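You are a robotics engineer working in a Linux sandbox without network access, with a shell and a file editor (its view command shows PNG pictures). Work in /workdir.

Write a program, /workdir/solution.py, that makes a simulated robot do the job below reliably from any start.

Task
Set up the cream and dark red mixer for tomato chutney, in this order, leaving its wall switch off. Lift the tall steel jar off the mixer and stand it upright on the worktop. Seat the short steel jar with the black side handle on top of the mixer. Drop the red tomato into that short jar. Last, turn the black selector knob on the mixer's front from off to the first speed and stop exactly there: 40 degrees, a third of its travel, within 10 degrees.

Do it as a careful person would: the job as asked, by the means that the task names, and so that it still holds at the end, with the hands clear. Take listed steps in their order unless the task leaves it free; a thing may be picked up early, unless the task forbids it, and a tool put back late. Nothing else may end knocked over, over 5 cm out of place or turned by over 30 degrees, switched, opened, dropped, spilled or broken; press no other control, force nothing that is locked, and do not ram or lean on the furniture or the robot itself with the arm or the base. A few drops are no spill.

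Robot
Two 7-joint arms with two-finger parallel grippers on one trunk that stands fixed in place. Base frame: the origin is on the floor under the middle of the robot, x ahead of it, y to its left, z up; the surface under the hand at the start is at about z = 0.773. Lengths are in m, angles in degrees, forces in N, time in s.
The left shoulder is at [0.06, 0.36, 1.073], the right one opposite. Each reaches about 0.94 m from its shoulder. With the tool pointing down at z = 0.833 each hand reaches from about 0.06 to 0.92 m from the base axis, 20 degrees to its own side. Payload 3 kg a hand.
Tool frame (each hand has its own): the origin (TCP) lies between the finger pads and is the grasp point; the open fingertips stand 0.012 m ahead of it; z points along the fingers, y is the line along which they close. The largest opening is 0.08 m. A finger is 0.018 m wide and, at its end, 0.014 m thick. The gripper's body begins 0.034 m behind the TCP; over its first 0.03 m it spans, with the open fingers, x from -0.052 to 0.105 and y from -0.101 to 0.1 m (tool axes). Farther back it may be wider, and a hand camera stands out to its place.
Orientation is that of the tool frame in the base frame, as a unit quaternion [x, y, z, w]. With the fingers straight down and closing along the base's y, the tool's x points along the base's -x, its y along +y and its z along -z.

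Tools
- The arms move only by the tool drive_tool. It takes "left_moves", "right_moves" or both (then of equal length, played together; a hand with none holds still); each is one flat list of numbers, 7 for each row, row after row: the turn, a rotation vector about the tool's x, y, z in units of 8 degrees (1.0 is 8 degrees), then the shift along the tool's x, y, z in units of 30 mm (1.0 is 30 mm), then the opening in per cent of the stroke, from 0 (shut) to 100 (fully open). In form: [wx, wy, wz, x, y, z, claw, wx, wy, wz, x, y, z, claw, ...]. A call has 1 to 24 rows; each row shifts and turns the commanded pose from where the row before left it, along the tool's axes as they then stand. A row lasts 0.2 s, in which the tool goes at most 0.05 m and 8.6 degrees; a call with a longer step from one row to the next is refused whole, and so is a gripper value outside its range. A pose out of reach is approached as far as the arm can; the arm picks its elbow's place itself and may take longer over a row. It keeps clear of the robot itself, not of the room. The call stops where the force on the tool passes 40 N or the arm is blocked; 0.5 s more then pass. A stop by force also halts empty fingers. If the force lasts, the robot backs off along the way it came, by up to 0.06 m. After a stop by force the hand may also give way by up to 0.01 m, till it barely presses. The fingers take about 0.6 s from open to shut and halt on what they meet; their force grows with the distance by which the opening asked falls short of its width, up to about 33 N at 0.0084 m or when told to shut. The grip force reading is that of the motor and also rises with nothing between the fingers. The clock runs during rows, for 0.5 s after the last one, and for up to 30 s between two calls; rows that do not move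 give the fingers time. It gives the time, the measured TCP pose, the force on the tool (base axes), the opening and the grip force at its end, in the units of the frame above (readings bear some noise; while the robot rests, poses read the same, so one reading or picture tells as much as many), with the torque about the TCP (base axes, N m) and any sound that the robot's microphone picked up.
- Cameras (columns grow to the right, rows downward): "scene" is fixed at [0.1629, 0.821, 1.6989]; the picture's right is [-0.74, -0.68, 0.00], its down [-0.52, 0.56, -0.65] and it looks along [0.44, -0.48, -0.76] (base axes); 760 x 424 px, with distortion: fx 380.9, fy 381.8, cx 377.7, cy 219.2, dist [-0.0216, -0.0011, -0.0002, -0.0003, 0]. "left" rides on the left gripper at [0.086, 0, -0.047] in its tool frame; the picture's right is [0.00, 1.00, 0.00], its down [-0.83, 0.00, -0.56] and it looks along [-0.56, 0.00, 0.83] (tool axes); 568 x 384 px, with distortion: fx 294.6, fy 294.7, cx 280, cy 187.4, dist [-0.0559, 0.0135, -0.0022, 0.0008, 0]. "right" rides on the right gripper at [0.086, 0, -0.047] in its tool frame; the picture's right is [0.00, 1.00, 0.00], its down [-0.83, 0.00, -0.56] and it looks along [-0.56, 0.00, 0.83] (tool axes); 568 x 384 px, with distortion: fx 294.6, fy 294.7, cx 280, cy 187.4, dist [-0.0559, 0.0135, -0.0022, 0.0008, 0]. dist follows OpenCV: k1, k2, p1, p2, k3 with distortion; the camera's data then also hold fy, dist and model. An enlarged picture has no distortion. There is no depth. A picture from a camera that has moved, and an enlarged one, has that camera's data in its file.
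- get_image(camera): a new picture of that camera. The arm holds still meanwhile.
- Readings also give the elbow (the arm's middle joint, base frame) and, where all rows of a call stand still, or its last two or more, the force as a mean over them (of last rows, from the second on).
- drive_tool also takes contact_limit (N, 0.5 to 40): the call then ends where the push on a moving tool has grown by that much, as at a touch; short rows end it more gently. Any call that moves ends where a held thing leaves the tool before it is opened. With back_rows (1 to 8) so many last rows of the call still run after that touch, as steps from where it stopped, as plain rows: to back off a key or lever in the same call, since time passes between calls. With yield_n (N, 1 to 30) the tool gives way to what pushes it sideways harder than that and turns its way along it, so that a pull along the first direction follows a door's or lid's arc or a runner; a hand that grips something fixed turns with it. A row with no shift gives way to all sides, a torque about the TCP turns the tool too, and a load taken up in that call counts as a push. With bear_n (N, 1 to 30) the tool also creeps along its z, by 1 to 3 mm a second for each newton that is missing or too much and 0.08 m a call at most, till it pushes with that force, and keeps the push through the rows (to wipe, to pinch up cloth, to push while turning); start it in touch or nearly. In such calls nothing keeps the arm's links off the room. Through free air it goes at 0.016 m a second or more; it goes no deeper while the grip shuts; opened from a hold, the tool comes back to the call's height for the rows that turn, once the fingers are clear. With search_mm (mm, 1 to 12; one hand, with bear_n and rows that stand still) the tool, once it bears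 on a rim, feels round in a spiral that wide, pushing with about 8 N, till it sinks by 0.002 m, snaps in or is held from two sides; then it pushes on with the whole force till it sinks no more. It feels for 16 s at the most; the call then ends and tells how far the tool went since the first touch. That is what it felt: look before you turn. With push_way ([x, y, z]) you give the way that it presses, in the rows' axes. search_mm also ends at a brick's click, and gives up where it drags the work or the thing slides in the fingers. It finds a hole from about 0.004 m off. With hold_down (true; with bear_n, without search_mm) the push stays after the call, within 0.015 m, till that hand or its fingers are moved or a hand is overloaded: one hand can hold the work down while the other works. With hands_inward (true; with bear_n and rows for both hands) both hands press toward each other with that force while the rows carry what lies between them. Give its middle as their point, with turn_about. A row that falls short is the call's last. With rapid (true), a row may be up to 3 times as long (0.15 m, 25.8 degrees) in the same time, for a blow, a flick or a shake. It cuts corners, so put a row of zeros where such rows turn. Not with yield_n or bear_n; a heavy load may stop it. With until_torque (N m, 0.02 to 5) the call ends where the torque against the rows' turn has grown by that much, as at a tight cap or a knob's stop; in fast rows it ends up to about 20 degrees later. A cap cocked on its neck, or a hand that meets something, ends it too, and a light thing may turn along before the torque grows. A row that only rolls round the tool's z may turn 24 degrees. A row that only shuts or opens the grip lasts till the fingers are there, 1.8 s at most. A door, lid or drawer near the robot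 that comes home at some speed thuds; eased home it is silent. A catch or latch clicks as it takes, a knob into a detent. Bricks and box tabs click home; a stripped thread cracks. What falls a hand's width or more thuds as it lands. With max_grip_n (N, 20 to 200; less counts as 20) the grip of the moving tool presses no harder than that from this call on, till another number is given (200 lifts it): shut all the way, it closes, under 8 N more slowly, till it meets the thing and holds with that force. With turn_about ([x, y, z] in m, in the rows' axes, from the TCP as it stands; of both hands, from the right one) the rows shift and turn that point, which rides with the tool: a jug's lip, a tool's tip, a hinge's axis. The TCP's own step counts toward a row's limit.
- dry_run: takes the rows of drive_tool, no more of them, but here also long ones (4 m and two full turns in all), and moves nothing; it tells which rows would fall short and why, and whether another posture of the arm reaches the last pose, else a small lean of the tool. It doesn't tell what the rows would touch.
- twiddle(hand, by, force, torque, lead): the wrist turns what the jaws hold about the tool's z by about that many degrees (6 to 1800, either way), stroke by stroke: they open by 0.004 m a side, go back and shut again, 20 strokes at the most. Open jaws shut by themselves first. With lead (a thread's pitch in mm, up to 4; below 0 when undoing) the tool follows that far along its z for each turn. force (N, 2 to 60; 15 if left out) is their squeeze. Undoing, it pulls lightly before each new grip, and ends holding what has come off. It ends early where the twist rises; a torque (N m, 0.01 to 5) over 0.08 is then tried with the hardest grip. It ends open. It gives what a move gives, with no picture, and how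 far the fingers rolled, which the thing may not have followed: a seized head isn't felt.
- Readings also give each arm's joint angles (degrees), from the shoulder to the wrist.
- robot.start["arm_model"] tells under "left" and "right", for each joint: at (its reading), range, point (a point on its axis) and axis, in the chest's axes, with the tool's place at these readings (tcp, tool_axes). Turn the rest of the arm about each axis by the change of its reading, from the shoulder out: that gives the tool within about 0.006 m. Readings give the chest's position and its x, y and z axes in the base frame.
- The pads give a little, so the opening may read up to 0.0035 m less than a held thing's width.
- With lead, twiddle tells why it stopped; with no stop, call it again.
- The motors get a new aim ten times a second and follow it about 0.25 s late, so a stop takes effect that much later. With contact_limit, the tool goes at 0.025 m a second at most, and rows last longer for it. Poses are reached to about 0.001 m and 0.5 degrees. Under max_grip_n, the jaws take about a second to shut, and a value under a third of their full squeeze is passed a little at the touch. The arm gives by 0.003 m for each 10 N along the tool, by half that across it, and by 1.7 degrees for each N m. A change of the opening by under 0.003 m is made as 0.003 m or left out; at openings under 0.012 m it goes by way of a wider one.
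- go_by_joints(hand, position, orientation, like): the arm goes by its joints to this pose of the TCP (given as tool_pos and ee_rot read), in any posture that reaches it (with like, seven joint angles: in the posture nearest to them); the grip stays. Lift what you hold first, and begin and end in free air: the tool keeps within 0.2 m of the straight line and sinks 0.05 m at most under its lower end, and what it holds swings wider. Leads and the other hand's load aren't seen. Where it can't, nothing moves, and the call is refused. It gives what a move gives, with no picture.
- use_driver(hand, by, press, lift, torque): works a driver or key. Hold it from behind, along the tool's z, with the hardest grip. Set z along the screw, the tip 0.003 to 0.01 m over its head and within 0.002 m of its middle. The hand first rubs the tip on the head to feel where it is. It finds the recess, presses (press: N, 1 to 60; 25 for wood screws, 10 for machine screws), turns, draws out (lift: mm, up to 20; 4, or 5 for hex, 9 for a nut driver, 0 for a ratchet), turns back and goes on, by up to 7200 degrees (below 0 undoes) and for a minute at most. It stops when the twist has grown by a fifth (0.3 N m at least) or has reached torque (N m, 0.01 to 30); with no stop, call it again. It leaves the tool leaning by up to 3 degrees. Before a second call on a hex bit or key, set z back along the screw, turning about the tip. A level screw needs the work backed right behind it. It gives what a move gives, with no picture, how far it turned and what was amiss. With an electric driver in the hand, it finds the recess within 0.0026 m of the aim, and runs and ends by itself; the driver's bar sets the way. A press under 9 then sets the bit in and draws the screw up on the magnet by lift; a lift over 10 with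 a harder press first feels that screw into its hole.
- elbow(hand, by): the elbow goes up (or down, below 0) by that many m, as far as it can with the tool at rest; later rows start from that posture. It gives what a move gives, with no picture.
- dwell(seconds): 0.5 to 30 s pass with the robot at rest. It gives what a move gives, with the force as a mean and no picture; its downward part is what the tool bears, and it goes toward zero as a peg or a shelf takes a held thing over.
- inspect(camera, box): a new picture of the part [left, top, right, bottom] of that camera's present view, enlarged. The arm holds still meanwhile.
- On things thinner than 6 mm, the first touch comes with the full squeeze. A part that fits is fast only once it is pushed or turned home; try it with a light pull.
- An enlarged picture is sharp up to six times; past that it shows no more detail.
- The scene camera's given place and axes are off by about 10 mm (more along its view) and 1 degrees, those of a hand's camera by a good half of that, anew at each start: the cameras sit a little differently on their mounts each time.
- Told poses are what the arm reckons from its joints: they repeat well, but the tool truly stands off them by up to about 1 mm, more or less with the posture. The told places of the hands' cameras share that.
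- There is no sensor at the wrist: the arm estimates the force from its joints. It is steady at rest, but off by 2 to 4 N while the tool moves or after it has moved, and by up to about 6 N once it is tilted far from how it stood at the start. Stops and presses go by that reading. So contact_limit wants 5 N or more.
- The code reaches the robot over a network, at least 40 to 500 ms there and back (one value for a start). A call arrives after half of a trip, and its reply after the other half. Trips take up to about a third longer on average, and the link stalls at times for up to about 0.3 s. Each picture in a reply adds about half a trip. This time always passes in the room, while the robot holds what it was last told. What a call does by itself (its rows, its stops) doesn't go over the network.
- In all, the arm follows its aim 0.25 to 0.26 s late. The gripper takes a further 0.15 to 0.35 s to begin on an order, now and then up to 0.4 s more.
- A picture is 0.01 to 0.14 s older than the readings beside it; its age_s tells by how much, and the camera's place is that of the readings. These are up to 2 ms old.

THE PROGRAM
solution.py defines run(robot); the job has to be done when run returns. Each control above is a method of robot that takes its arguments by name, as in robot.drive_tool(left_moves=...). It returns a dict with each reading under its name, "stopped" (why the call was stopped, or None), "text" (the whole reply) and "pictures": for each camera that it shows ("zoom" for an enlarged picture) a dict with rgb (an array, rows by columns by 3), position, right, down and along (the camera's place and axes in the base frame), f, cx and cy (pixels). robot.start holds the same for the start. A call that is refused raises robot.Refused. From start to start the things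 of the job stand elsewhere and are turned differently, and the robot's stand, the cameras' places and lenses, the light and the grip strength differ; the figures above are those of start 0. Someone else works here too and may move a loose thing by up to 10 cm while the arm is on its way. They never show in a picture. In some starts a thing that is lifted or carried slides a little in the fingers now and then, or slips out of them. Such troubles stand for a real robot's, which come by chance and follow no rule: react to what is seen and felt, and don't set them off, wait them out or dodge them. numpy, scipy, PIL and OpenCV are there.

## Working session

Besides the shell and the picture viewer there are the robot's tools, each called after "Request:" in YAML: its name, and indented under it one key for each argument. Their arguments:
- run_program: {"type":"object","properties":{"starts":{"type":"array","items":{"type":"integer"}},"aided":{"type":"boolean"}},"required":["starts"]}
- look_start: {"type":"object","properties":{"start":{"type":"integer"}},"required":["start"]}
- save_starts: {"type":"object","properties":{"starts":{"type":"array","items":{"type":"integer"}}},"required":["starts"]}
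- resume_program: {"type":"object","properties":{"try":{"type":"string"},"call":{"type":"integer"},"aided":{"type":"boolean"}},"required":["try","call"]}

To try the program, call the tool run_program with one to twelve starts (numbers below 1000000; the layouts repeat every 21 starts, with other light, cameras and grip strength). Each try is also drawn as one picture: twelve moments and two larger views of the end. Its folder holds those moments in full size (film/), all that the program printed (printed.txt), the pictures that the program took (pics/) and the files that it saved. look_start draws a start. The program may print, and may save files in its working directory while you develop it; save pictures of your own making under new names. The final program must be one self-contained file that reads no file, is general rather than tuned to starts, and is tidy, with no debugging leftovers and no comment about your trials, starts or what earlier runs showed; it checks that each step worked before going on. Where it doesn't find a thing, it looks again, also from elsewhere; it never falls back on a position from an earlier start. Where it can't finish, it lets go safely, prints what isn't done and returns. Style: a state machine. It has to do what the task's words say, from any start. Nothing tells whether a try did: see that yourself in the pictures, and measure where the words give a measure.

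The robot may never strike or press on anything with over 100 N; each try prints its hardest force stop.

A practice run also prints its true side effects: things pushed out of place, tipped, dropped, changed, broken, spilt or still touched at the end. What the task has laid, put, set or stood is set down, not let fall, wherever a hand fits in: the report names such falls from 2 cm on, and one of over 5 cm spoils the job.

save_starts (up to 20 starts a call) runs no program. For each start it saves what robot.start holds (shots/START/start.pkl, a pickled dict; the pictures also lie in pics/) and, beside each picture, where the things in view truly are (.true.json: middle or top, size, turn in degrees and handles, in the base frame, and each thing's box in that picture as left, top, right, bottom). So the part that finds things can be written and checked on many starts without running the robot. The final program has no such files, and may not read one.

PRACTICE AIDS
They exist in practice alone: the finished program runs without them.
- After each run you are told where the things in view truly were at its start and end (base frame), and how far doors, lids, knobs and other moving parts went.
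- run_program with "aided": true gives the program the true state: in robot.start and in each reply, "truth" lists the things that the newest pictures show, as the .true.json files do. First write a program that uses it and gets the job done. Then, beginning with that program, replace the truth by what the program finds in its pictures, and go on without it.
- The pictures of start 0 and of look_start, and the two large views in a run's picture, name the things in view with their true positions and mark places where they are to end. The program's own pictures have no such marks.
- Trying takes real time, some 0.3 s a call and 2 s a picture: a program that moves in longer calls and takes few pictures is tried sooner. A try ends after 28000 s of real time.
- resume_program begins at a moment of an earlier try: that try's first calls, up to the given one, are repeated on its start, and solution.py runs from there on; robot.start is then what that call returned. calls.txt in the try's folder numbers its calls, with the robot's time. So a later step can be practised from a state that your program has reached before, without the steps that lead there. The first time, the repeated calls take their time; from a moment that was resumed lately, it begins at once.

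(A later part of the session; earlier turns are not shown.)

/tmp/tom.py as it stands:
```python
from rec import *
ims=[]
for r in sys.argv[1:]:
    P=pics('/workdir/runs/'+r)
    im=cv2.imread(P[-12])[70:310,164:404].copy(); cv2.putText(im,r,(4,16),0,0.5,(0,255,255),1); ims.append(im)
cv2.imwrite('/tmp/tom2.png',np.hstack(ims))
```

Request:
run_program:
  starts: [472,473,474,475,476,477,478,479,480,481,482]

```text
start 472: the program ran to its end; ended at 362 s after 181 calls; force stops 0; side effects: none; picture: runs/100_start472/film.png
truly, at the start (base frame, m): tall mixer jar middle [0.812, -0.318, 1.013], turned -3.0 degrees; main worktop top [0.635, 0.494, 0.768], turned -3.0 degrees; small mixer jar middle [0.358, -0.208, 0.82], turned -91.0 degrees; ripe tomato middle [0.492, -0.09, 0.786], turned 86.0 degrees; mixer speed knob middle [0.677, -0.31, 0.836], turned to 0.0 degrees (shut 0.0, open 120.0); tall mixer jar lid middle [0.788, -0.317, 1.119], turned -3.0 degrees; pressure cooker lid middle [0.511, -0.648, 1.063], turned 147.0 degrees; puri press lid middle [0.633, 0.166, 0.892], turned to 110.0 degrees (shut 0.0, open 110.0); kadhi ladle middle [0.937, 0.115, 1.242], turned -93.0 degrees; pressure cooker middle [0.521, -0.654, 0.965], turned 147.0 degrees; flour sieve middle [0.943, 0.232, 1.298], turned -93.0 degrees
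truly, at the end (base frame, m): tall mixer jar middle [0.381, 0.042, 0.853], turned 45.0 degrees; main worktop top [0.635, 0.494, 0.768], turned -3.0 degrees; small mixer jar middle [0.809, -0.33, 0.98], turned -33.0 degrees; ripe tomato middle [0.795, -0.3, 0.979], turned 8.0 degrees; mixer speed knob middle [0.677, -0.31, 0.836], turned to 40.3 degrees (shut 0.0, open 120.0); mixer grinder middle [0.788, -0.317, 0.859], turned -93.0 degrees; peppercorn cup middle [0.749, -0.134, 0.806], turned 2.0 degrees; mixer grinder plug middle [0.937, -0.466, 0.943], turned -93.0 degrees; pressure cooker lid middle [0.511, -0.648, 1.063], turned 147.0 degrees; mixer wall switch middle [0.927, -0.545, 0.947], turned to -11.0 degrees (shut -11.0, open 11.0); brass pestle middle [0.696, -0.011, 0.855], turned -3.0 degrees; pressure cooker middle [0.521, -0.654, 0.965], turned 147.0 degrees; mixer grinder cord middle [0.921, -0.421, 0.804]; brass mortar middle [0.588, 0.026, 0.811], turned -3.0 degrees
truly, parts that move: mixer speed knob turns from 0 (shut) to 120 (open) degrees: 0 at the start, 0 to 40.3 on the way, 40.3 at the end; puri press lid turns from 0 (shut) to 110 (open) degrees: 110 at the start, 110 to 110 on the way, 110 at the end; mixer wall switch turns from -11 (shut) to 11 (open) degrees: -11 at the start, -11 to -11 on the way, -11 at the end; coconut scraper crank turns from 0 (shut) to 360 (open) degrees: -0.4 at the start, -0.4 to -0.4 on the way, -0.4 at the end; mixer coupler turns from 0 (shut) to 360 (open) degrees: -0 at the start, -0 to -0 on the way, -0 at the end
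Setback in take_short_jar: the short jar is no longer where it was

start 473: the program ran to its end; ended at 323 s after 155 calls; force stops 0; side effects: none; picture: runs/100_start473/film.png
truly, at the start (base frame, m): tall mixer jar middle [0.908, -0.376, 1.012], turned 2.0 degrees; main worktop top [0.653, 0.414, 0.767], turned 2.0 degrees; small mixer jar middle [0.539, -0.416, 0.82], turned 129.0 degrees; mixer jar seat top [0.884, -0.377, 0.927], turned 2.0 degrees; ripe tomato middle [0.386, -0.273, 0.785], turned 144.0 degrees; mixer speed knob middle [0.772, -0.382, 0.835], turned to 0.0 degrees (shut 0.0, open 120.0); puri press lid middle [0.683, 0.088, 0.891], turned to 110.0 degrees (shut 0.0, open 110.0); kadhi ladle middle [0.99, 0.067, 1.242], turned -88.0 degrees; flour sieve middle [0.984, 0.184, 1.297], turned -88.0 degrees
truly, at the end (base frame, m): tall mixer jar middle [0.537, -0.158, 0.852], turned -17.0 degrees; main worktop top [0.653, 0.414, 0.767], turned 2.0 degrees; small mixer jar middle [0.866, -0.39, 0.98], turned -145.0 degrees; mixer jar seat top [0.884, -0.377, 0.927], turned 2.0 degrees; ripe tomato middle [0.9, -0.389, 0.978], turned -105.0 degrees; mixer speed knob middle [0.772, -0.381, 0.835], turned to 39.7 degrees (shut 0.0, open 120.0); mixer grinder middle [0.884, -0.377, 0.858], turned -88.0 degrees; mixer grinder plug middle [1.047, -0.511, 0.942], turned -88.0 degrees; peppercorn cup middle [0.828, -0.199, 0.805], turned 8.0 degrees; pressure cooker lid middle [0.641, -0.733, 1.062], turned 152.0 degrees; tall mixer jar lid middle [0.514, -0.151, 0.958], turned -17.0 degrees; mixer wall switch middle [1.044, -0.591, 0.946], turned to -11.0 degrees (shut -11.0, open 11.0); pressure cooker middle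 [0.652, -0.739, 0.964], turned 152.0 degrees; brass pestle middle [0.762, -0.082, 0.854], turned 2.0 degrees; mixer grinder cord middle [1.027, -0.468, 0.803]
truly, parts that move: mixer speed knob turns from 0 (shut) to 120 (open) degrees: 0 at the start, 0 to 39.7 on the way, 39.7 at the end; puri press lid turns from 0 (shut) to 110 (open) degrees: 110 at the start, 110 to 110 on the way, 110 at the end; mixer wall switch turns from -11 (shut) to 11 (open) degrees: -11 at the start, -11 to -11 on the way, -11 at the end; coconut scraper crank turns from 0 (shut) to 360 (open) degrees: -0.4 at the start, -0.4 to -0.4 on the way, -0.4 at the end; top ladle drawer slides from 0 (shut) to 430 (open) mm: 76 at the start, 76 to 76 on the way, 76 at the end; mixer coupler turns from 0 (shut) to 360 (open) degrees: -0 at the start, -0 to -0 on the way, -0 at the end

start 474: the program ran to its end; ended at 354 s after 155 calls; force stops 0; side effects: none; picture: runs/100_start474/film.png
truly, at the start (base frame, m): tall mixer jar middle [0.919, -0.123, 1.022], turned 4.0 degrees; main worktop top [0.644, 0.661, 0.777], turned 4.0 degrees; small mixer jar middle [0.517, 0.0, 0.829], turned -146.0 degrees; mixer jar seat top [0.894, -0.125, 0.937], turned 4.0 degrees; ripe tomato middle [0.472, -0.138, 0.795], turned 94.0 degrees; mixer speed knob middle [0.783, -0.132, 0.845], turned to 0.0 degrees (shut 0.0, open 120.0); puri press lid middle [0.682, 0.335, 0.901], turned to 110.0 degrees (shut 0.0, open 110.0); pressure cooker lid middle [0.66, -0.487, 1.072], turned 154.0 degrees; brass mortar middle [0.654, 0.191, 0.82], turned 4.0 degrees; tall mixer jar lid middle [0.894, -0.125, 1.128], turned 4.0 degrees; brass pestle middle [0.766, 0.168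, 0.864], turned 4.0 degrees; pressure cooker middle [0.671, -0.492, 0.974], turned 154.0 degrees; kadhi ladle middle [0.99, 0.322, 1.251], turned -86.0 degrees; peeled chikoo middle [0.768, 0.304, 0.8], turned 1.0 degrees; small mixer jar lid middle [0.464, 0.349, 0.798], turned 4.0 degrees; flour sieve middle [0.981, 0.439, 1.307], turned -86.0 degrees
truly, at the end (base frame, m): tall mixer jar middle [0.431, 0.182, 0.862], turned 44.0 degrees; main worktop top [0.644, 0.661, 0.777], turned 4.0 degrees; small mixer jar middle [0.87, -0.132, 0.989], turned -169.0 degrees; mixer jar seat top [0.894, -0.125, 0.937], turned 4.0 degrees; mixer speed knob middle [0.783, -0.132, 0.845], turned to 40.0 degrees (shut 0.0, open 120.0); mixer grinder middle [0.894, -0.125, 0.868], turned -86.0 degrees; peppercorn cup middle [0.834, 0.052, 0.815], turned 9.0 degrees; mixer grinder plug middle [1.061, -0.255, 0.952], turned -86.0 degrees; pressure cooker lid middle [0.66, -0.487, 1.072], turned 154.0 degrees; brass pestle middle [0.766, 0.168, 0.864], turned 4.0 degrees; pressure cooker middle [0.671, -0.492, 0.974], turned 154.0 degrees; mixer wall switch middle [1.06, -0.335, 0.956], turned to -11.0 degrees (shut -11.0, open 11.0); mixer grinder cord middle [1.04, -0.212, 0.813]; brass mortar middle [0.654, 0.191, 0.82], turned 4.0 degrees
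truly, parts that move: mixer speed knob turns from 0 (shut) to 120 (open) degrees: 0 at the start, 0 to 40 on the way, 40 at the end; puri press lid turns from 0 (shut) to 110 (open) degrees: 110 at the start, 110 to 110 on the way, 110 at the end; mixer wall switch turns from -11 (shut) to 11 (open) degrees: -11 at the start, -11 to -11 on the way, -11 at the end; coconut scraper crank turns from 0 (shut) to 360 (open) degrees: -0.4 at the start, -0.4 to -0.4 on the way, -0.4 at the end; mixer coupler turns from 0 (shut) to 360 (open) degrees: 0 at the start, 0 to 0 on the way, 0 at the end

start 475: the program ran to its end; ended at 345 s after 154 calls; force stops 0; side effects: none; picture: runs/100_start475/film.png
truly, at the start (base frame, m): tall mixer jar middle [0.833, -0.376, 1.029], turned -1.0 degrees; main worktop top [0.628, 0.429, 0.783], turned -1.0 degrees; small mixer jar middle [0.512, -0.166, 0.836], turned 175.0 degrees; mixer jar seat top [0.808, -0.375, 0.943], turned -1.0 degrees; ripe tomato middle [0.439, -0.302, 0.801], turned 110.0 degrees; mixer speed knob middle [0.697, -0.373, 0.851], turned to 0.0 degrees (shut 0.0, open 120.0); puri press lid middle [0.637, 0.102, 0.907], turned to 110.0 degrees (shut 0.0, open 110.0); kadhi ladle middle [0.942, 0.061, 1.258], turned -91.0 degrees; flour sieve middle [0.944, 0.178, 1.313], turned -91.0 degrees; pressure cooker lid middle [0.543, -0.715, 1.079], turned 149.0 degrees; tall mixer jar lid middle [0.808, -0.375, 1.135], turned -1.0 degrees; pressure cooker middle [0.553, -0.722, 0.981], turned 149.0 degrees; puri press lever middle [0.648, 0.404, 0.96], turned to 120.0 degrees (shut 0.0, open 120.0); bhaji masher middle [0.946, 0.296, 1.266], turned -91.0 degrees
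truly, at the end (base frame, m): tall mixer jar middle [0.424, -0.493, 0.869], turned -20.0 degrees; main worktop top [0.628, 0.429, 0.783], turned -1.0 degrees; small mixer jar middle [0.785, -0.381, 0.996], turned -165.0 degrees; mixer jar seat top [0.808, -0.376, 0.943], turned -1.0 degrees; ripe tomato middle [0.809, -0.357, 0.997], turned 67.0 degrees; mixer speed knob middle [0.697, -0.373, 0.851], turned to 40.8 degrees (shut 0.0, open 120.0); mixer grinder middle [0.808, -0.376, 0.874], turned -91.0 degrees; tall mixer jar lid middle [0.401, -0.484, 0.975], turned -20.0 degrees; peppercorn cup middle [0.764, -0.194, 0.821], turned 4.0 degrees; mixer grinder plug middle [0.963, -0.519, 0.958], turned -91.0 degrees; brass pestle middle [0.706, -0.073, 0.871], turned -1.0 degrees; mixer wall switch middle [0.955, -0.599, 0.963], turned to -11.0 degrees (shut -11.0, open 11.0); mixer grinder cord middle [0.945, -0.475, 0.819]; brass mortar middle [0.597, -0.04, 0.826], turned -1.0 degrees
truly, parts that move: mixer speed knob turns from 0 (shut) to 120 (open) degrees: 0 at the start, 0 to 40.8 on the way, 40.8 at the end; puri press lid turns from 0 (shut) to 110 (open) degrees: 110 at the start, 110 to 110 on the way, 110 at the end; puri press lever turns from 0 (shut) to 120 (open) degrees: 120 at the start, 120 to 120 on the way, 120 at the end; mixer wall switch turns from -11 (shut) to 11 (open) degrees: -11 at the start, -11 to -11 on the way, -11 at the end; coconut scraper crank turns from 0 (shut) to 360 (open) degrees: -0.4 at the start, -0.4 to -0.4 on the way, -0.4 at the end; top ladle drawer slides from 0 (shut) to 430 (open) mm: 0 at the start, 0 to 0 on the way, 0 at the end; mixer coupler turns from 0 (shut) to 360 (open) degrees: -0 at the start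, -0 to -0 on the way, -0 at the end

start 476: the program ran to its end; ended at 351 s after 156 calls; force stops 0; side effects: none; picture: runs/100_start476/film.png
truly, at the start (base frame, m): tall mixer jar middle [0.831, -0.166, 1.015], turned -4.0 degrees; main worktop top [0.668, 0.649, 0.769], turned -4.0 degrees; small mixer jar middle [0.552, -0.055, 0.822], turned 85.0 degrees; mixer jar seat top [0.806, -0.165, 0.929], turned -4.0 degrees; ripe tomato middle [0.391, 0.169, 0.787], turned 42.0 degrees; mixer speed knob middle [0.695, -0.156, 0.837], turned to 0.0 degrees (shut 0.0, open 120.0); tall mixer jar lid middle [0.806, -0.165, 1.121], turned -4.0 degrees; pressure cooker lid middle [0.524, -0.49, 1.065], turned 146.0 degrees; puri press lid middle [0.661, 0.321, 0.893], turned to 110.0 degrees (shut 0.0, open 110.0); pressure cooker middle [0.534, -0.497, 0.967], turned 146.0 degrees; brass mortar middle [0.612, 0.181, 0.812], turned -4.0 degrees; brass pestle middle [0.72, 0.143, 0.857], turned -4.0 degrees
truly, at the end (base frame, m): tall mixer jar middle [0.395, 0.021, 0.855], turned 31.0 degrees; main worktop top [0.668, 0.649, 0.769], turned -4.0 degrees; small mixer jar middle [0.796, -0.14, 0.982], turned 108.0 degrees; mixer jar seat top [0.806, -0.165, 0.929], turned -4.0 degrees; mixer speed knob middle [0.695, -0.156, 0.837], turned to 40.2 degrees (shut 0.0, open 120.0); mixer grinder middle [0.806, -0.165, 0.86], turned -94.0 degrees; peppercorn cup middle [0.771, 0.019, 0.807], turned 1.0 degrees; tall mixer jar lid middle [0.374, 0.009, 0.961], turned 31.0 degrees; mixer grinder plug middle [0.953, -0.316, 0.944], turned -94.0 degrees; pressure cooker lid middle [0.524, -0.49, 1.065], turned 146.0 degrees; brass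 pestle middle [0.72, 0.143, 0.857], turned -4.0 degrees; mixer wall switch middle [0.941, -0.396, 0.949], turned to -11.0 degrees (shut -11.0, open 11.0); pressure cooker middle [0.534, -0.497, 0.967], turned 146.0 degrees; mixer grinder cord middle [0.938, -0.271, 0.805]; brass mortar middle [0.612, 0.181, 0.812], turned -4.0 degrees
truly, parts that move: mixer speed knob turns from 0 (shut) to 120 (open) degrees: 0 at the start, 0 to 40.2 on the way, 40.2 at the end; puri press lid turns from 0 (shut) to 110 (open) degrees: 110 at the start, 110 to 110 on the way, 110 at the end; mixer wall switch turns from -11 (shut) to 11 (open) degrees: -11 at the start, -11 to -11 on the way, -11 at the end; coconut scraper crank turns from 0 (shut) to 360 (open) degrees: -0.4 at the start, -0.4 to -0.4 on the way, -0.4 at the end; mixer coupler turns from 0 (shut) to 360 (open) degrees: -0 at the start, -0 to -0 on the way, -0 at the end

start 477: the program ran to its end; ended at 497 s after 220 calls; force stops 0; side effects: none; picture: runs/100_start477/film.png
truly, at the start (base frame, m): tall mixer jar middle [0.898, 0.043, 1.029], turned 2.0 degrees; main worktop top [0.647, 0.835, 0.784], turned 2.0 degrees; small mixer jar middle [0.608, 0.148, 0.837], turned 96.0 degrees; mixer jar seat top [0.874, 0.042, 0.944], turned 2.0 degrees; ripe tomato middle [0.507, 0.368, 0.802], turned -99.0 degrees; mixer speed knob middle [0.762, 0.039, 0.852], turned to 0.0 degrees (shut 0.0, open 120.0); tall mixer jar lid middle [0.874, 0.042, 1.136], turned 2.0 degrees; pressure cooker lid middle [0.629, -0.313, 1.08], turned 152.0 degrees; pressure cooker middle [0.639, -0.318, 0.981], turned 152.0 degrees; puri press lid middle [0.675, 0.509, 0.908], turned to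 110.0 degrees (shut 0.0, open 110.0)
truly, at the end (base frame, m): tall mixer jar middle [0.46, -0.095, 0.869], turned -12.0 degrees; main worktop top [0.647, 0.835, 0.784], turned 2.0 degrees; small mixer jar middle [0.888, 0.061, 0.997], turned 58.0 degrees; ripe tomato middle [0.886, 0.03, 0.998], turned -111.0 degrees; mixer speed knob middle [0.762, 0.038, 0.852], turned to 39.8 degrees (shut 0.0, open 120.0); mixer grinder middle [0.874, 0.042, 0.875], turned -88.0 degrees; tall mixer jar lid middle [0.436, -0.09, 0.976], turned -12.0 degrees; peppercorn cup middle [0.819, 0.221, 0.822], turned 7.0 degrees; mixer grinder plug middle [1.036, -0.093, 0.959], turned -88.0 degrees; pressure cooker lid middle [0.629, -0.313, 1.08], turned 152.0 degrees; brass pestle middle [0.754, 0.338, 0.872], turned 2.0 degrees; mixer wall switch middle [1.033, -0.173, 0.964], turned to -11.0 degrees (shut -11.0, open 11.0); pressure cooker middle [0.639, -0.318, 0.981], turned 152.0 degrees; brass mortar middle [0.643, 0.365, 0.827], turned 2.0 degrees
truly, parts that move: mixer speed knob turns from 0 (shut) to 120 (open) degrees: 0 at the start, 0 to 39.8 on the way, 39.8 at the end; puri press lid turns from 0 (shut) to 110 (open) degrees: 110 at the start, 110 to 110 on the way, 110 at the end; small burner knob turns from 0 (shut) to 160 (open) degrees: 0 at the start, 0 to 0 on the way, 0 at the end; mixer wall switch turns from -11 (shut) to 11 (open) degrees: -11 at the start, -11 to -11 on the way, -11 at the end; coconut scraper crank turns from 0 (shut) to 360 (open) degrees: -0.4 at the start, -0.4 to -0.4 on the way, -0.4 at the end; top ladle drawer slides from 0 (shut) to 430 (open) mm: 0 at the start, 0 to 0 on the way, 0 at the end; mixer coupler turns from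 0 (shut) to 360 (open) degrees: -0 at the start, -0 to -0 on the way, -0 at the end
Setback in take_short_jar: a move was stopped
Setback in take_tomato: a move was stopped

start 478: the program ran to its end; ended at 249 s after 120 calls; force stops 0; side effects: none; picture: runs/100_start478/film.png
truly, at the start (base frame, m): tall mixer jar middle [0.894, -0.362, 1.013], turned -1.0 degrees; main worktop top [0.685, 0.442, 0.767], turned -1.0 degrees; small mixer jar middle [0.639, -0.24, 0.82], turned -2.0 degrees; mixer jar seat top [0.87, -0.362, 0.927], turned -1.0 degrees; ripe tomato middle [0.425, -0.309, 0.785], turned 117.0 degrees; mixer speed knob middle [0.758, -0.36, 0.835], turned to 0.0 degrees (shut 0.0, open 120.0); puri press lid middle [0.696, 0.114, 0.891], turned to 110.0 degrees (shut 0.0, open 110.0); tall mixer jar lid middle [0.87, -0.362, 1.119], turned -1.0 degrees; pressure cooker lid middle [0.607, -0.703, 1.063], turned 149.0 degrees; brass mortar middle [0.656, -0.028, 0.81], turned -1.0 degrees; kadhi ladle middle [1.001, 0.076, 1.242], turned -91.0 degrees; brass pestle middle [0.766, -0.06, 0.855], turned -1.0 degrees
truly, at the end (base frame, m): tall mixer jar middle [0.485, -0.479, 0.853], turned -16.0 degrees; main worktop top [0.685, 0.442, 0.767], turned -1.0 degrees; small mixer jar middle [0.485, -0.345, 0.821], turned -78.0 degrees; mixer jar seat top [0.87, -0.362, 0.927], turned -1.0 degrees; ripe tomato middle [0.394, -0.317, 0.785], turned 133.0 degrees; mixer speed knob middle [0.758, -0.36, 0.835], turned to 0.0 degrees (shut 0.0, open 120.0); mixer coupler middle [0.87, -0.362, 0.931], turned to 0.0 degrees (shut 0.0, open 360.0); tall mixer jar lid middle [0.462, -0.472, 0.959], turned -16.0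 degrees
truly, parts that move: mixer speed knob turns from 0 (shut) to 120 (open) degrees: 0 at the start, 0 to 0 on the way, 0 at the end; puri press lid turns from 0 (shut) to 110 (open) degrees: 110 at the start, 110 to 110 on the way, 110 at the end; mixer wall switch turns from -11 (shut) to 11 (open) degrees: -11 at the start, -11 to -11 on the way, -11 at the end; coconut scraper crank turns from 0 (shut) to 360 (open) degrees: -0.4 at the start, -0.4 to -0.4 on the way, -0.4 at the end; mixer coupler turns from 0 (shut) to 360 (open) degrees: 0 at the start, 0 to 0 on the way, 0 at the end
Setback in take_short_jar: a move was stopped
Setback in inspect_mixer: a pose was out of reach
Setback in inspect_mixer: a pose was out of reach
Setback in inspect_mixer: a pose was out of reach
Setback in inspect_mixer: a pose was out of reach
Setback in inspect_mixer: a pose was out of reach
Setback in inspect_mixer: a pose was out of reach
Setback in inspect_mixer: a pose was out of reach
Setback in inspect_mixer: a pose was out of reach
Setback in inspect_mixer: a pose was out of reach
Setback in inspect_mixer: a pose was out of reach
Setback in inspect_mixer: a pose was out of reach
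Setback in inspect_mixer: a pose was out of reach
Setback in inspect_mixer: a pose was out of reach
Not done: seat the short jar on the mixer
Not done: drop the tomato into the short jar
Not done: turn the knob to the first speed

start 479: the program ran to its end; ended at 331 s after 155 calls; force stops 0; side effects: none; picture: runs/100_start479/film.png
truly, at the start (base frame, m): tall mixer jar middle [0.873, -0.059, 1.029], turned 7.0 degrees; main worktop top [0.559, 0.711, 0.784], turned 7.0 degrees; small mixer jar middle [0.439, 0.075, 0.837], turned -15.0 degrees; mixer jar seat top [0.849, -0.062, 0.944], turned 7.0 degrees; ripe tomato middle [0.496, -0.208, 0.802], turned 49.0 degrees; mixer speed knob middle [0.738, -0.074, 0.852], turned to 0.0 degrees (shut 0.0, open 120.0); puri press lid middle [0.614, 0.387, 0.908], turned to 110.0 degrees (shut 0.0, open 110.0); tall mixer jar lid middle [0.849, -0.062, 1.136], turned 7.0 degrees; pressure cooker lid middle [0.633, -0.435, 1.08], turned 157.0 degrees; brass mortar middle [0.593, 0.241, 0.827], turned 7.0 degrees; pressure cooker middle [0.644, -0.44, 0.981], turned 157.0 degrees; brass pestle middle [0.706, 0.224, 0.872], turned 7.0 degrees; kadhi ladle middle [0.921, 0.39, 1.259], turned -83.0 degrees
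truly, at the end (base frame, m): tall mixer jar middle [0.351, 0.216, 0.869], turned 49.0 degrees; main worktop top [0.559, 0.711, 0.784], turned 7.0 degrees; small mixer jar middle [0.852, -0.084, 0.997], turned -88.0 degrees; mixer jar seat top [0.849, -0.062, 0.944], turned 7.0 degrees; ripe tomato middle [0.871, -0.058, 0.995], turned -8.0 degrees; mixer speed knob middle [0.738, -0.074, 0.852], turned to 40.3 degrees (shut 0.0, open 120.0); mixer grinder middle [0.849, -0.062, 0.875], turned -83.0 degrees; peppercorn cup middle [0.78, 0.112, 0.822], turned 12.0 degrees; mixer grinder plug middle [1.022, -0.183, 0.959], turned -83.0 degrees; mixer wall switch middle [1.025, -0.263, 0.963], turned to -11.0 degrees (shut -11.0, open 11.0); brass pestle middle [0.706, 0.224, 0.872], turned 7.0 degrees; mixer grinder cord middle [0.999, -0.141, 0.82]; brass mortar middle [0.593, 0.241, 0.827], turned 7.0 degrees
truly, parts that move: mixer speed knob turns from 0 (shut) to 120 (open) degrees: 0 at the start, 0 to 40.4 on the way, 40.3 at the end; puri press lid turns from 0 (shut) to 110 (open) degrees: 110 at the start, 110 to 110 on the way, 110 at the end; mixer wall switch turns from -11 (shut) to 11 (open) degrees: -11 at the start, -11 to -11 on the way, -11 at the end; coconut scraper crank turns from 0 (shut) to 360 (open) degrees: -0.4 at the start, -0.4 to -0.4 on the way, -0.4 at the end; mixer coupler turns from 0 (shut) to 360 (open) degrees: -0 at the start, -0 to -0 on the way, -0 at the end; top ladle drawer slides from 0 (shut) to 430 (open) mm: 0 at the start, 0 to 0 on the way, 0 at the end

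start 480: the program ran to its end; ended at 340 s after 156 calls; force stops 0; side effects: none; picture: runs/100_start480/film.png
truly, at the start (base frame, m): tall mixer jar middle [0.873, -0.141, 1.028], turned -1.0 degrees; main worktop top [0.666, 0.663, 0.783], turned -1.0 degrees; small mixer jar middle [0.634, -0.101, 0.835], turned 63.0 degrees; mixer jar seat top [0.849, -0.141, 0.943], turned -1.0 degrees; ripe tomato middle [0.432, 0.193, 0.801], turned -68.0 degrees; mixer speed knob middle [0.737, -0.138, 0.851], turned to 0.0 degrees (shut 0.0, open 120.0); pressure cooker lid middle [0.585, -0.482, 1.078], turned 149.0 degrees; tall mixer jar lid middle [0.849, -0.141, 1.134], turned -1.0 degrees; pressure cooker middle [0.595, -0.488, 0.98], turned 149.0 degrees; puri press lid middle [0.676, 0.336, 0.907], turned to 110.0 degrees (shut 0.0, open 110.0)
truly, at the end (base frame, m): tall mixer jar middle [0.412, 0.055, 0.868], turned 19.0 degrees; main worktop top [0.666, 0.663, 0.783], turned -1.0 degrees; small mixer jar middle [0.853, -0.117, 0.995], turned 83.0 degrees; mixer jar seat top [0.849, -0.141, 0.943], turned -1.0 degrees; ripe tomato middle [0.87, -0.14, 0.996], turned 150.0 degrees; mixer speed knob middle [0.737, -0.138, 0.851], turned to 40.1 degrees (shut 0.0, open 120.0); mixer grinder middle [0.849, -0.141, 0.874], turned -91.0 degrees; peppercorn cup middle [0.804, 0.04, 0.821], turned 4.0 degrees; mixer grinder plug middle [1.004, -0.284, 0.958], turned -91.0 degrees; pressure cooker lid middle [0.585, -0.482, 1.078], turned 149.0 degrees; tall mixer jar lid middle [0.389, 0.047, 0.974], turned 19.0 degrees; brass pestle middle [0.745, 0.162, 0.87], turned -1.0 degrees; mixer wall switch middle [0.996, -0.364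, 0.962], turned to -11.0 degrees (shut -11.0, open 11.0); pressure cooker middle [0.595, -0.488, 0.98], turned 149.0 degrees; mixer grinder cord middle [0.986, -0.24, 0.819]; brass mortar middle [0.636, 0.194, 0.826], turned -1.0 degrees
truly, parts that move: mixer speed knob turns from 0 (shut) to 120 (open) degrees: 0 at the start, 0 to 40.1 on the way, 40.1 at the end; puri press lid turns from 0 (shut) to 110 (open) degrees: 110 at the start, 110 to 110 on the way, 110 at the end; mixer wall switch turns from -11 (shut) to 11 (open) degrees: -11 at the start, -11 to -11 on the way, -11 at the end; coconut scraper crank turns from 0 (shut) to 360 (open) degrees: -0.4 at the start, -0.4 to -0.4 on the way, -0.4 at the end; top ladle drawer slides from 0 (shut) to 430 (open) mm: 62 at the start, 62 to 62 on the way, 62 at the end; mixer coupler turns from 0 (shut) to 360 (open) degrees: 0 at the start, 0 to 0 on the way, 0 at the end

start 481: the program ran to its end; ended at 442 s after 186 calls; force stops 0; side effects: none; picture: runs/100_start481/film.png
truly, at the start (base frame, m): tall mixer jar middle [0.842, -0.204, 1.023], turned -2.0 degrees; main worktop top [0.651, 0.604, 0.778], turned -2.0 degrees; small mixer jar middle [0.539, -0.037, 0.83], turned -5.0 degrees; mixer jar seat top [0.818, -0.203, 0.937], turned -2.0 degrees; ripe tomato middle [0.319, 0.116, 0.796], turned 108.0 degrees; mixer speed knob middle [0.707, -0.199, 0.845], turned to 0.0 degrees (shut 0.0, open 120.0); puri press lid middle [0.655, 0.276, 0.901], turned to 110.0 degrees (shut 0.0, open 110.0); tall mixer jar lid middle [0.818, -0.203, 1.129], turned -2.0 degrees; kadhi ladle middle [0.959, 0.231, 1.252], turned -92.0 degrees; brass pestle middle [0.72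, 0.101, 0.865], turned -2.0 degrees; brass mortar middle [0.612, 0.135, 0.82], turned -2.0 degrees; flour sieve middle [0.963, 0.348, 1.307], turned -92.0 degrees; peeled chikoo middle [0.737, 0.236, 0.801], turned -5.0 degrees; coconut scraper crank middle [0.92, 0.172, 0.917], turned to -0.4 degrees (shut 0.0, open 360.0)
truly, at the end (base frame, m): tall mixer jar middle [0.393, -0.273, 0.863], turned -27.0 degrees; main worktop top [0.651, 0.604, 0.778], turned -2.0 degrees; small mixer jar middle [0.842, -0.201, 0.99], turned 8.0 degrees; mixer jar seat top [0.818, -0.203, 0.937], turned -2.0 degrees; mixer speed knob middle [0.706, -0.199, 0.845], turned to 40.4 degrees (shut 0.0, open 120.0); mixer grinder middle [0.818, -0.203, 0.868], turned -92.0 degrees; tall mixer jar lid middle [0.371, -0.262, 0.969], turned -27.0 degrees; peppercorn cup middle [0.776, -0.021, 0.815], turned 3.0 degrees; mixer grinder plug middle [0.97, -0.35, 0.952], turned -92.0 degrees; pressure cooker lid middle [0.547, -0.539, 1.073], turned 148.0 degrees; brass pestle middle [0.72, 0.101, 0.865], turned -2.0 degrees; mixer wall switch middle [0.961, -0.429, 0.957], turned to -11.0 degrees (shut -11.0, open 11.0); pressure cooker middle [0.557, -0.545, 0.975], turned 148.0 degrees; mixer grinder cord middle [0.953, -0.305, 0.813]; brass mortar middle [0.612, 0.135, 0.82], turned -2.0 degrees
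truly, parts that move: mixer speed knob turns from 0 (shut) to 120 (open) degrees: 0 at the start, 0 to 40.5 on the way, 40.4 at the end; puri press lid turns from 0 (shut) to 110 (open) degrees: 110 at the start, 110 to 110 on the way, 110 at the end; coconut scraper crank turns from 0 (shut) to 360 (open) degrees: -0.4 at the start, -0.4 to -0.4 on the way, -0.4 at the end; mixer wall switch turns from -11 (shut) to 11 (open) degrees: -11 at the start, -11 to -11 on the way, -11 at the end; mixer coupler turns from 0 (shut) to 360 (open) degrees: 0 at the start, 0 to 0 on the way, 0 at the end; top ladle drawer slides from 0 (shut) to 430 (open) mm: 0 at the start, 0 to 0 on the way, 0 at the end; right pot cupboard door turns from 0 (shut) to 105 (open) degrees: 0 at the start, 0 to 0 on the way, 0 at the end
Setback in take_short_jar: a move was stopped

start 482: the program ran to its end; ended at 380 s after 155 calls; force stops 0; side effects: none; picture: runs/100_start482/film.png
truly, at the start (base frame, m): tall mixer jar middle [0.86, -0.006, 1.028], turned 5.0 degrees; main worktop top [0.568, 0.772, 0.783], turned 5.0 degrees; small mixer jar middle [0.506, -0.073, 0.836], turned -150.0 degrees; mixer jar seat top [0.836, -0.008, 0.943], turned 5.0 degrees; ripe tomato middle [0.59, 0.174, 0.801], turned -38.0 degrees; mixer speed knob middle [0.725, -0.018, 0.851], turned to 0.0 degrees (shut 0.0, open 120.0); pressure cooker lid middle [0.61, -0.376, 1.079], turned 155.0 degrees; puri press lid middle [0.613, 0.447, 0.907], turned to 110.0 degrees (shut 0.0, open 110.0); pressure cooker middle [0.621, -0.381, 0.98], turned 155.0 degrees; tall mixer jar lid middle [0.836, -0.008, 1.135], turned 5.0 degrees; kadhi ladle middle [0.921, 0.44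, 1.258], turned -85.0 degrees; brass pestle middle [0.701, 0.281, 0.871], turned 5.0 degrees; brass mortar middle [0.589, 0.302, 0.826], turned 5.0 degrees; flour sieve middle [0.91, 0.557, 1.313], turned -85.0 degrees
truly, at the end (base frame, m): tall mixer jar middle [0.363, 0.286, 0.868], turned 46.0 degrees; main worktop top [0.568, 0.772, 0.783], turned 5.0 degrees; small mixer jar middle [0.836, -0.034, 0.996], turned -94.0 degrees; mixer jar seat top [0.836, -0.009, 0.943], turned 5.0 degrees; ripe tomato middle [0.86, -0.003, 0.999], turned -29.0 degrees; mixer speed knob middle [0.725, -0.019, 0.851], turned to 40.9 degrees (shut 0.0, open 120.0); mixer grinder middle [0.836, -0.009, 0.874], turned -85.0 degrees; peppercorn cup middle [0.772, 0.167, 0.821], turned 10.0 degrees; mixer grinder plug middle [1.005, -0.134, 0.958], turned -85.0 degrees; pressure cooker lid middle [0.61, -0.376, 1.079], turned 155.0 degrees; brass pestle middle [0.701, 0.281, 0.871], turned 5.0 degrees; pressure cooker middle [0.621, -0.381, 0.98], turned 155.0 degrees; mixer wall switch middle [1.006, -0.215, 0.963], turned to -11.0 degrees (shut -11.0, open 11.0); mixer grinder cord middle [0.983, -0.092, 0.819]; brass mortar middle [0.589, 0.302, 0.826], turned 5.0 degrees
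truly, parts that move: mixer speed knob turns from 0 (shut) to 120 (open) degrees: 0 at the start, 0 to 40.9 on the way, 40.9 at the end; puri press lid turns from 0 (shut) to 110 (open) degrees: 110 at the start, 110 to 110 on the way, 110 at the end; mixer wall switch turns from -11 (shut) to 11 (open) degrees: -11 at the start, -11 to -11 on the way, -11 at the end; coconut scraper crank turns from 0 (shut) to 360 (open) degrees: -0.4 at the start, -0.4 to -0.4 on the way, -0.4 at the end; mixer coupler turns from 0 (shut) to 360 (open) degrees: -0 at the start, -0 to -0 on the way, -0 at the end
```

```bash
cd /workdir; ls; ls runs | tail -15; cat runs/100_start478/printed.txt; cut -c1-220 runs/100_start478/calls.txt | head -120
```

```text
__pycache__
build.sh
dev
old
pics
runs
shots
solution.py
src
start0
view
098_start463
099_start463
099_start464
099_start469
100_start472
100_start473
100_start474
100_start475
100_start476
100_start477
100_start478
100_start479
100_start480
100_start481
100_start482
Setback in take_short_jar: a move was stopped
Setback in inspect_mixer: a pose was out of reach
Setback in inspect_mixer: a pose was out of reach
Setback in inspect_mixer: a pose was out of reach
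Setback in inspect_mixer: a pose was out of reach
Setback in inspect_mixer: a pose was out of reach
Setback in inspect_mixer: a pose was out of reach
Setback in inspect_mixer: a pose was out of reach
Setback in inspect_mixer: a pose was out of reach
Setback in inspect_mixer: a pose was out of reach
Setback in inspect_mixer: a pose was out of reach
Setback in inspect_mixer: a pose was out of reach
Setback in inspect_mixer: a pose was out of reach
Setback in inspect_mixer: a pose was out of reach
Not done: seat the short jar on the mixer
Not done: drop the tomato into the short jar
Not done: turn the knob to the first speed
1 0.1 s get_image
2 0.4 s get_image
3 4.4 s go_by_joints
4 6.6 s go_by_joints
5 6.8 s get_image
6 7.1 s inspect
7 9.2 s go_by_joints
8 9.4 s get_image
9 9.7 s inspect
10 13.2 s go_by_joints
11 13.3 s get_image
12 13.6 s inspect
13 16.1 s go_by_joints
14 16.3 s get_image
15 18.1 s go_by_joints
16 18.3 s get_image
17 20.7 s go_by_joints
18 20.9 s get_image
19 23.0 s go_by_joints
20 23.1 s get_image
21 25.4 s go_by_joints
22 25.6 s get_image
23 27.8 s go_by_joints
24 28.0 s get_image
25 30.1 s go_by_joints
26 30.3 s get_image
27 32.0 s go_by_joints
28 32.2 s get_image
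29 65.7 s go_by_joints
30 67.0 s drive_tool
31 71.5 s drive_tool
32 73.4 s drive_tool
33 75.7 s drive_tool
34 81.0 s drive_tool
35 85.5 s drive_tool
36 89.9 s drive_tool
37 94.4 s drive_tool
38 98.1 s drive_tool
39 98.9 s drive_tool
40 100.4 s drive_tool
41 101.2 s drive_tool
42 102.7 s drive_tool
43 104.8 s drive_tool
44 106.9 s drive_tool
45 108.3 s drive_tool
46 111.1 s go_by_joints
47 111.3 s get_image
48 113.1 s go_by_joints
49 113.2 s get_image
50 119.0 s go_by_joints
51 119.1 s get_image
52 121.2 s go_by_joints
53 121.4 s get_image
54 123.7 s go_by_joints
55 123.8 s get_image
56 125.3 s go_by_joints
57 125.5 s get_image
58 126.8 s go_by_joints
59 127.0 s get_image
60 129.4 s go_by_joints
61 129.5 s get_image
62 138.3 s go_by_joints
63 140.8 s drive_tool
64 146.1 s drive_tool
65 151.3 s drive_tool
66 151.5 s get_image
67 157.5 s drive_tool
68 157.7 s get_image
69 162.3 s drive_tool
70 163.8 s drive_tool
71 165.4 s drive_tool
72 167.8 s drive_tool
73 169.3 s drive_tool
74 171.3 s drive_tool
75 172.6 s drive_tool
76 174.3 s drive_tool
77 177.2 s go_by_joints
78 177.4 s get_image
79 179.2 s go_by_joints
80 179.4 s get_image
81 185.2 s go_by_joints
82 185.4 s get_image
83 186.7 s go_by_joints
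84 186.9 s get_image
85 188.4 s go_by_joints
86 188.6 s get_image
87 190.2 s go_by_joints
88 190.4 s get_image
89 191.8 s go_by_joints
90 192.0 s get_image
91 193.7 s go_by_joints
92 193.9 s get_image
93 214.6 s go_by_joints
94 219.3 s go_by_joints
95 219.5 s get_image
96 219.8 s inspect
97 222.0 s go_by_joints
98 222.2 s get_image
99 222.5 s inspect
100 226.3 s go_by_joints
101 226.5 s get_image
102 226.8 s inspect
103 231.1 s go_by_joints
104 231.3 s get_image
105 231.6 s inspect
106 233.8 s go_by_joints
107 234.0 s get_image
108 234.3 s inspect
109 237.3 s go_by_joints
110 237.5 s get_image
111 237.8 s inspect
112 242.3 s go_by_joints
113 242.5 s get_image
114 242.8 s inspect
115 245.0 s go_by_joints
116 245.2 s get_image
117 245.5 s inspect
118 248.6 s go_by_joints
119 248.8 s get_image
120 249.1 s inspect
```

```bash
cd /workdir/dev; PYTHONPATH=.:$PYTHONPATH python /tmp/tom.py 100_start474 100_start476 100_start481; cat ../src/f_arm.py
```

```text
# ---------------------------------------------------------------- moving an arm

class Setback(Exception):
    """A step did not go as planned."""


class Crowded(Setback):
    """The arm has no room for a step."""


# Balls that cover the hand in the tool's axes: x, y, z, radius, the clearance wanted, the way that the jaws move it.
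HAND_BALLS = np.array(
    [(0.0, side * 0.007, 0.003, 0.011, 0.008, side) for side in (-1, 1)]
    + [(0.0, side * 0.013, -0.02, 0.014, 0.008, side) for side in (-1, 1)]
    + [(0.0, y, z, radius, 0.02, 0) for y in span(0.078, 0.039) for z, radius in ((-0.058, 0.025), (-0.085, 0.03))]
    + [(-0.028, 0.0, -0.062, 0.024, 0.02, 0), (0.048, 0.0, -0.065, 0.025, 0.02, 0), (0.084, 0.0, -0.06, 0.027, 0.02, 0)]
    + [(0.0, 0.0, z, 0.056, 0.035, 0) for z in (-0.135, -0.185, -0.235)])
RADII = np.r_[HAND_BALLS[:, 3], 0.065, 0.065, 0.08, 0.08, 0.09]
WANTED = np.r_[HAND_BALLS[:, 4], np.full(5, 0.04)]


class Arm:
    """One arm with its gripper and camera."""

    def __init__(self, robot, hand):
        self.robot, self.hand, self.side = robot, hand, 1.0 if hand == "left" else -1.0
        self.chain, self.mount = Chain(robot.start, hand), np.zeros(6)
        self.note(robot.start)
        self.aim, self.opening = self.pose, min(self.width, STROKE)
        self.parked = self.lookout(60.0, 0.36, 0.23)

    def note(self, reply):
        def reading(name):
            return reply[self.hand + "_" + name]

        self.pose = Pose(reading("tool_pos"), Rotation.from_quat(reading("ee_rot")).as_matrix())
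        self.posture = np.radians(reading("joint angles"))
        self.width, self.squeeze = reading("width"), reading("grip_force")
        return reply

    @property
    def holding(self):
        return self.width > 0.001 and self.squeeze > 1.0

    def bearing(self, point):
        return bearing(point - self.chain.shoulder)

    def lookout(self, outward, distance, height):
        """A pose that far from and over the shoulder, turned by `outward` degrees towards the arm's own side."""
        heading = self.side * outward
        return Pose(self.chain.shoulder + distance * level(heading) + height * UP, attitude(heading, 85.0))

    def balls(self, postures, opening):
        """Middles of the balls that cover hand, wrist and forearm."""
        tool, points, axes = self.chain.forward(postures)
        hand = HAND_BALLS[:, :3] + vectors(0.0, 0.5 * opening * HAND_BALLS[:, 5], 0.0)
        hand = tool.origin[..., None, :] + hand @ np.swapaxes(tool.axes, -1, -2)
        elbow, wrist, across = points[..., 3, :], points[..., 5, :], 0.05 * axes[..., 5, :]
        arm = [wrist + across, wrist - across] + [wrist + part * (elbow - wrist) for part in (0.3, 0.65, 1.0)]
        return np.concatenate([hand, np.stack(arm, -2)], -2)

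    def drive(self, steps, **options):
        rows = [float(x) for step in steps for x in (*step, 100.0 * self.opening / STROKE)]
        return self.note(self.robot.drive_tool(**{self.hand + "_moves": rows}, **options))

    def glide(self, goal, pace, **options):
        """Eases along a straight line at up to `pace` metres a row; tells why it stopped short, if it did."""
        start = self.aim
        shift, twist = goal.origin - start.origin, np.degrees(rotation_vector(start.axes.T @ goal.axes))
        count = int(1.6 * max(norm(shift) / pace, norm(twist) / min(2.0 + 150.0 * pace, 8.0))) + 1
        calls = -(-count // 24)
        ramp = 0.5 - 0.5 * np.cos(np.linspace(0.0, np.pi, -(-count // calls) + 1))
        for call in range(calls):
            parts = (call + ramp) / calls
            reply = self.drive([(b - a) * np.r_[twist / 8.0, shift @ start.towards(goal, a).axes / 0.03]
                                for a, b in zip(parts, parts[1:])], **options)
            if "out of reach" in reply["text"]:
                self.aim = self.pose
                raise Crowded("a pose was out of reach")
            if reply["stopped"]:
                part = (self.pose.origin - start.origin) @ shift / max(shift @ shift, 1e-9)
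                self.aim = start.towards(goal, part) if norm(shift) > 0.005 else self.pose
                false_alarm = "left the tool" in reply["stopped"] and self.holding
                return self.glide(goal, pace, **options) if false_alarm else reply["stopped"]
        self.aim = goal
        return None

    def move(self, *goals, pace=0.03):
        for goal in goals:
            if self.glide(goal, pace):
                raise Setback("a move was stopped")

    def feel(self, goal):
        """Creeps towards a pose and tells whether it met something; a touch counts once it is felt twice."""
        touch = None
        for _ in range(6):
            stopped = self.glide(goal, 0.005, contact_limit=6.0)
            if not stopped:
                return False
            if "was asked" not in stopped:
                raise Setback("a careful move was stopped")
            if touch is not None and norm(self.pose.origin - touch) < 0.004:
                break
            touch = self.pose.origin
            self.move(self.aim.shifted(0.003 * unit(self.aim.origin - goal.origin)))
        return True

    def creep(self, goal):
        """Creeps to a pose where nothing should be in the way."""
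        if self.feel(goal) and norm(self.pose.origin - goal.origin) > 0.005:
            raise Crowded("the hand met something on its way")

    def drag(self, shift):
        """Moves sideways while it bears lightly on what is under the fingers."""
        stopped = self.glide(self.aim.shifted(shift), 0.005, bear_n=6.0, push_way=(-UP @ self.aim.axes).tolist())
        self.aim = self.pose
        if stopped:
            raise Setback("a move was stopped")

    def rise(self, height):
        """Goes straight up by that much, or as far as the arm reaches."""
        goals = self.aim.raised(np.linspace(0.0, height, 12))
        ease = self.chain.ease(*self.chain.approach(np.tile(self.posture, (12, 1)), goals, 8))
        self.move(goals[int(np.cumprod(ease[1:] > 0).sum())])

    def travel(self, goal, room, *detours):
        """Takes the empty hand to a pose by its joints, directly if that is clear, else by a detour."""
        end, ease = self.chain.solve(goal)
        if ease < 0:
            raise Crowded("a pose was out of reach")
        halfway = self.chain.forward(0.5 * (self.posture + end))[0]
        for detour in (None, *map(halfway.raised, (0.05, -0.05, 0.12, -0.12)), *detours):
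            stops = [(detour, self.chain.solve(detour)[0]), (goal, end)] if detour else [(goal, end)]
            corners = [self.posture] + [posture for _, posture in stops]
            way = np.concatenate([np.linspace(a, b, 16)[1:] for a, b in zip(corners, corners[1:])])
            margins = ((room.distance(self.balls(way, self.opening)) - RADII) / np.maximum(WANTED, 0.025)).min(1)
            trace("travel", len(stops), margins.min(), ease)
            if margins.min() < min(1.0, margins[0] - 0.2, margins[-1] - 0.2):
                continue
            try:
                for stop in stops:
                    self.swing(*stop)
                return
            except self.robot.Refused as refusal:
                trace("refused", refusal)
                continue
        raise Crowded("no clear way was found")

    def swing(self, goal, posture):
        reply = self.note(self.robot.go_by_joints(
            hand=self.hand, position=goal.origin.tolist(), like=np.degrees(posture).tolist(),
            orientation=Rotation.from_matrix(np.array(goal.axes)).as_quat().tolist()))
        self.aim = self.pose if reply["stopped"] else goal
        if reply["stopped"]:
            raise Setback("a move was stopped")

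    def set_jaws(self, opening):
        if abs(opening - self.opening) > 0.001:
            self.opening = opening
            self.drive(np.zeros((2, 6)))

    def grip_softly(self, width):
        """Holds a soft thing of about that width with some 12 N.

        Jaws that come to rest just inside a thing take it for rigid and press hard, so they go to
        the full depth in one step.
        """
        self.set_jaws(width + 0.008)
        self.set_jaws(width - 0.0078)
        trace("squeeze", self.opening, self.width, self.squeeze)
        if self.squeeze < 3.0:
            raise Crowded("the grip missed")

    def look(self):
        return View(self.robot.get_image(camera=self.hand)["pictures"][self.hand], self.mount)

    def enlarge(self, view, middle, radius):
        pixel, half = view.project(middle), radius * view.scale(middle)
        if not view.inside(pixel):
            raise Setback("a thing was out of sight")
        box = np.clip([pixel - half, pixel + half], 0, view.size).astype(int).ravel().tolist()
        return View(self.robot.inspect(camera=self.hand, box=box)["pictures"]["zoom"], self.mount)
```

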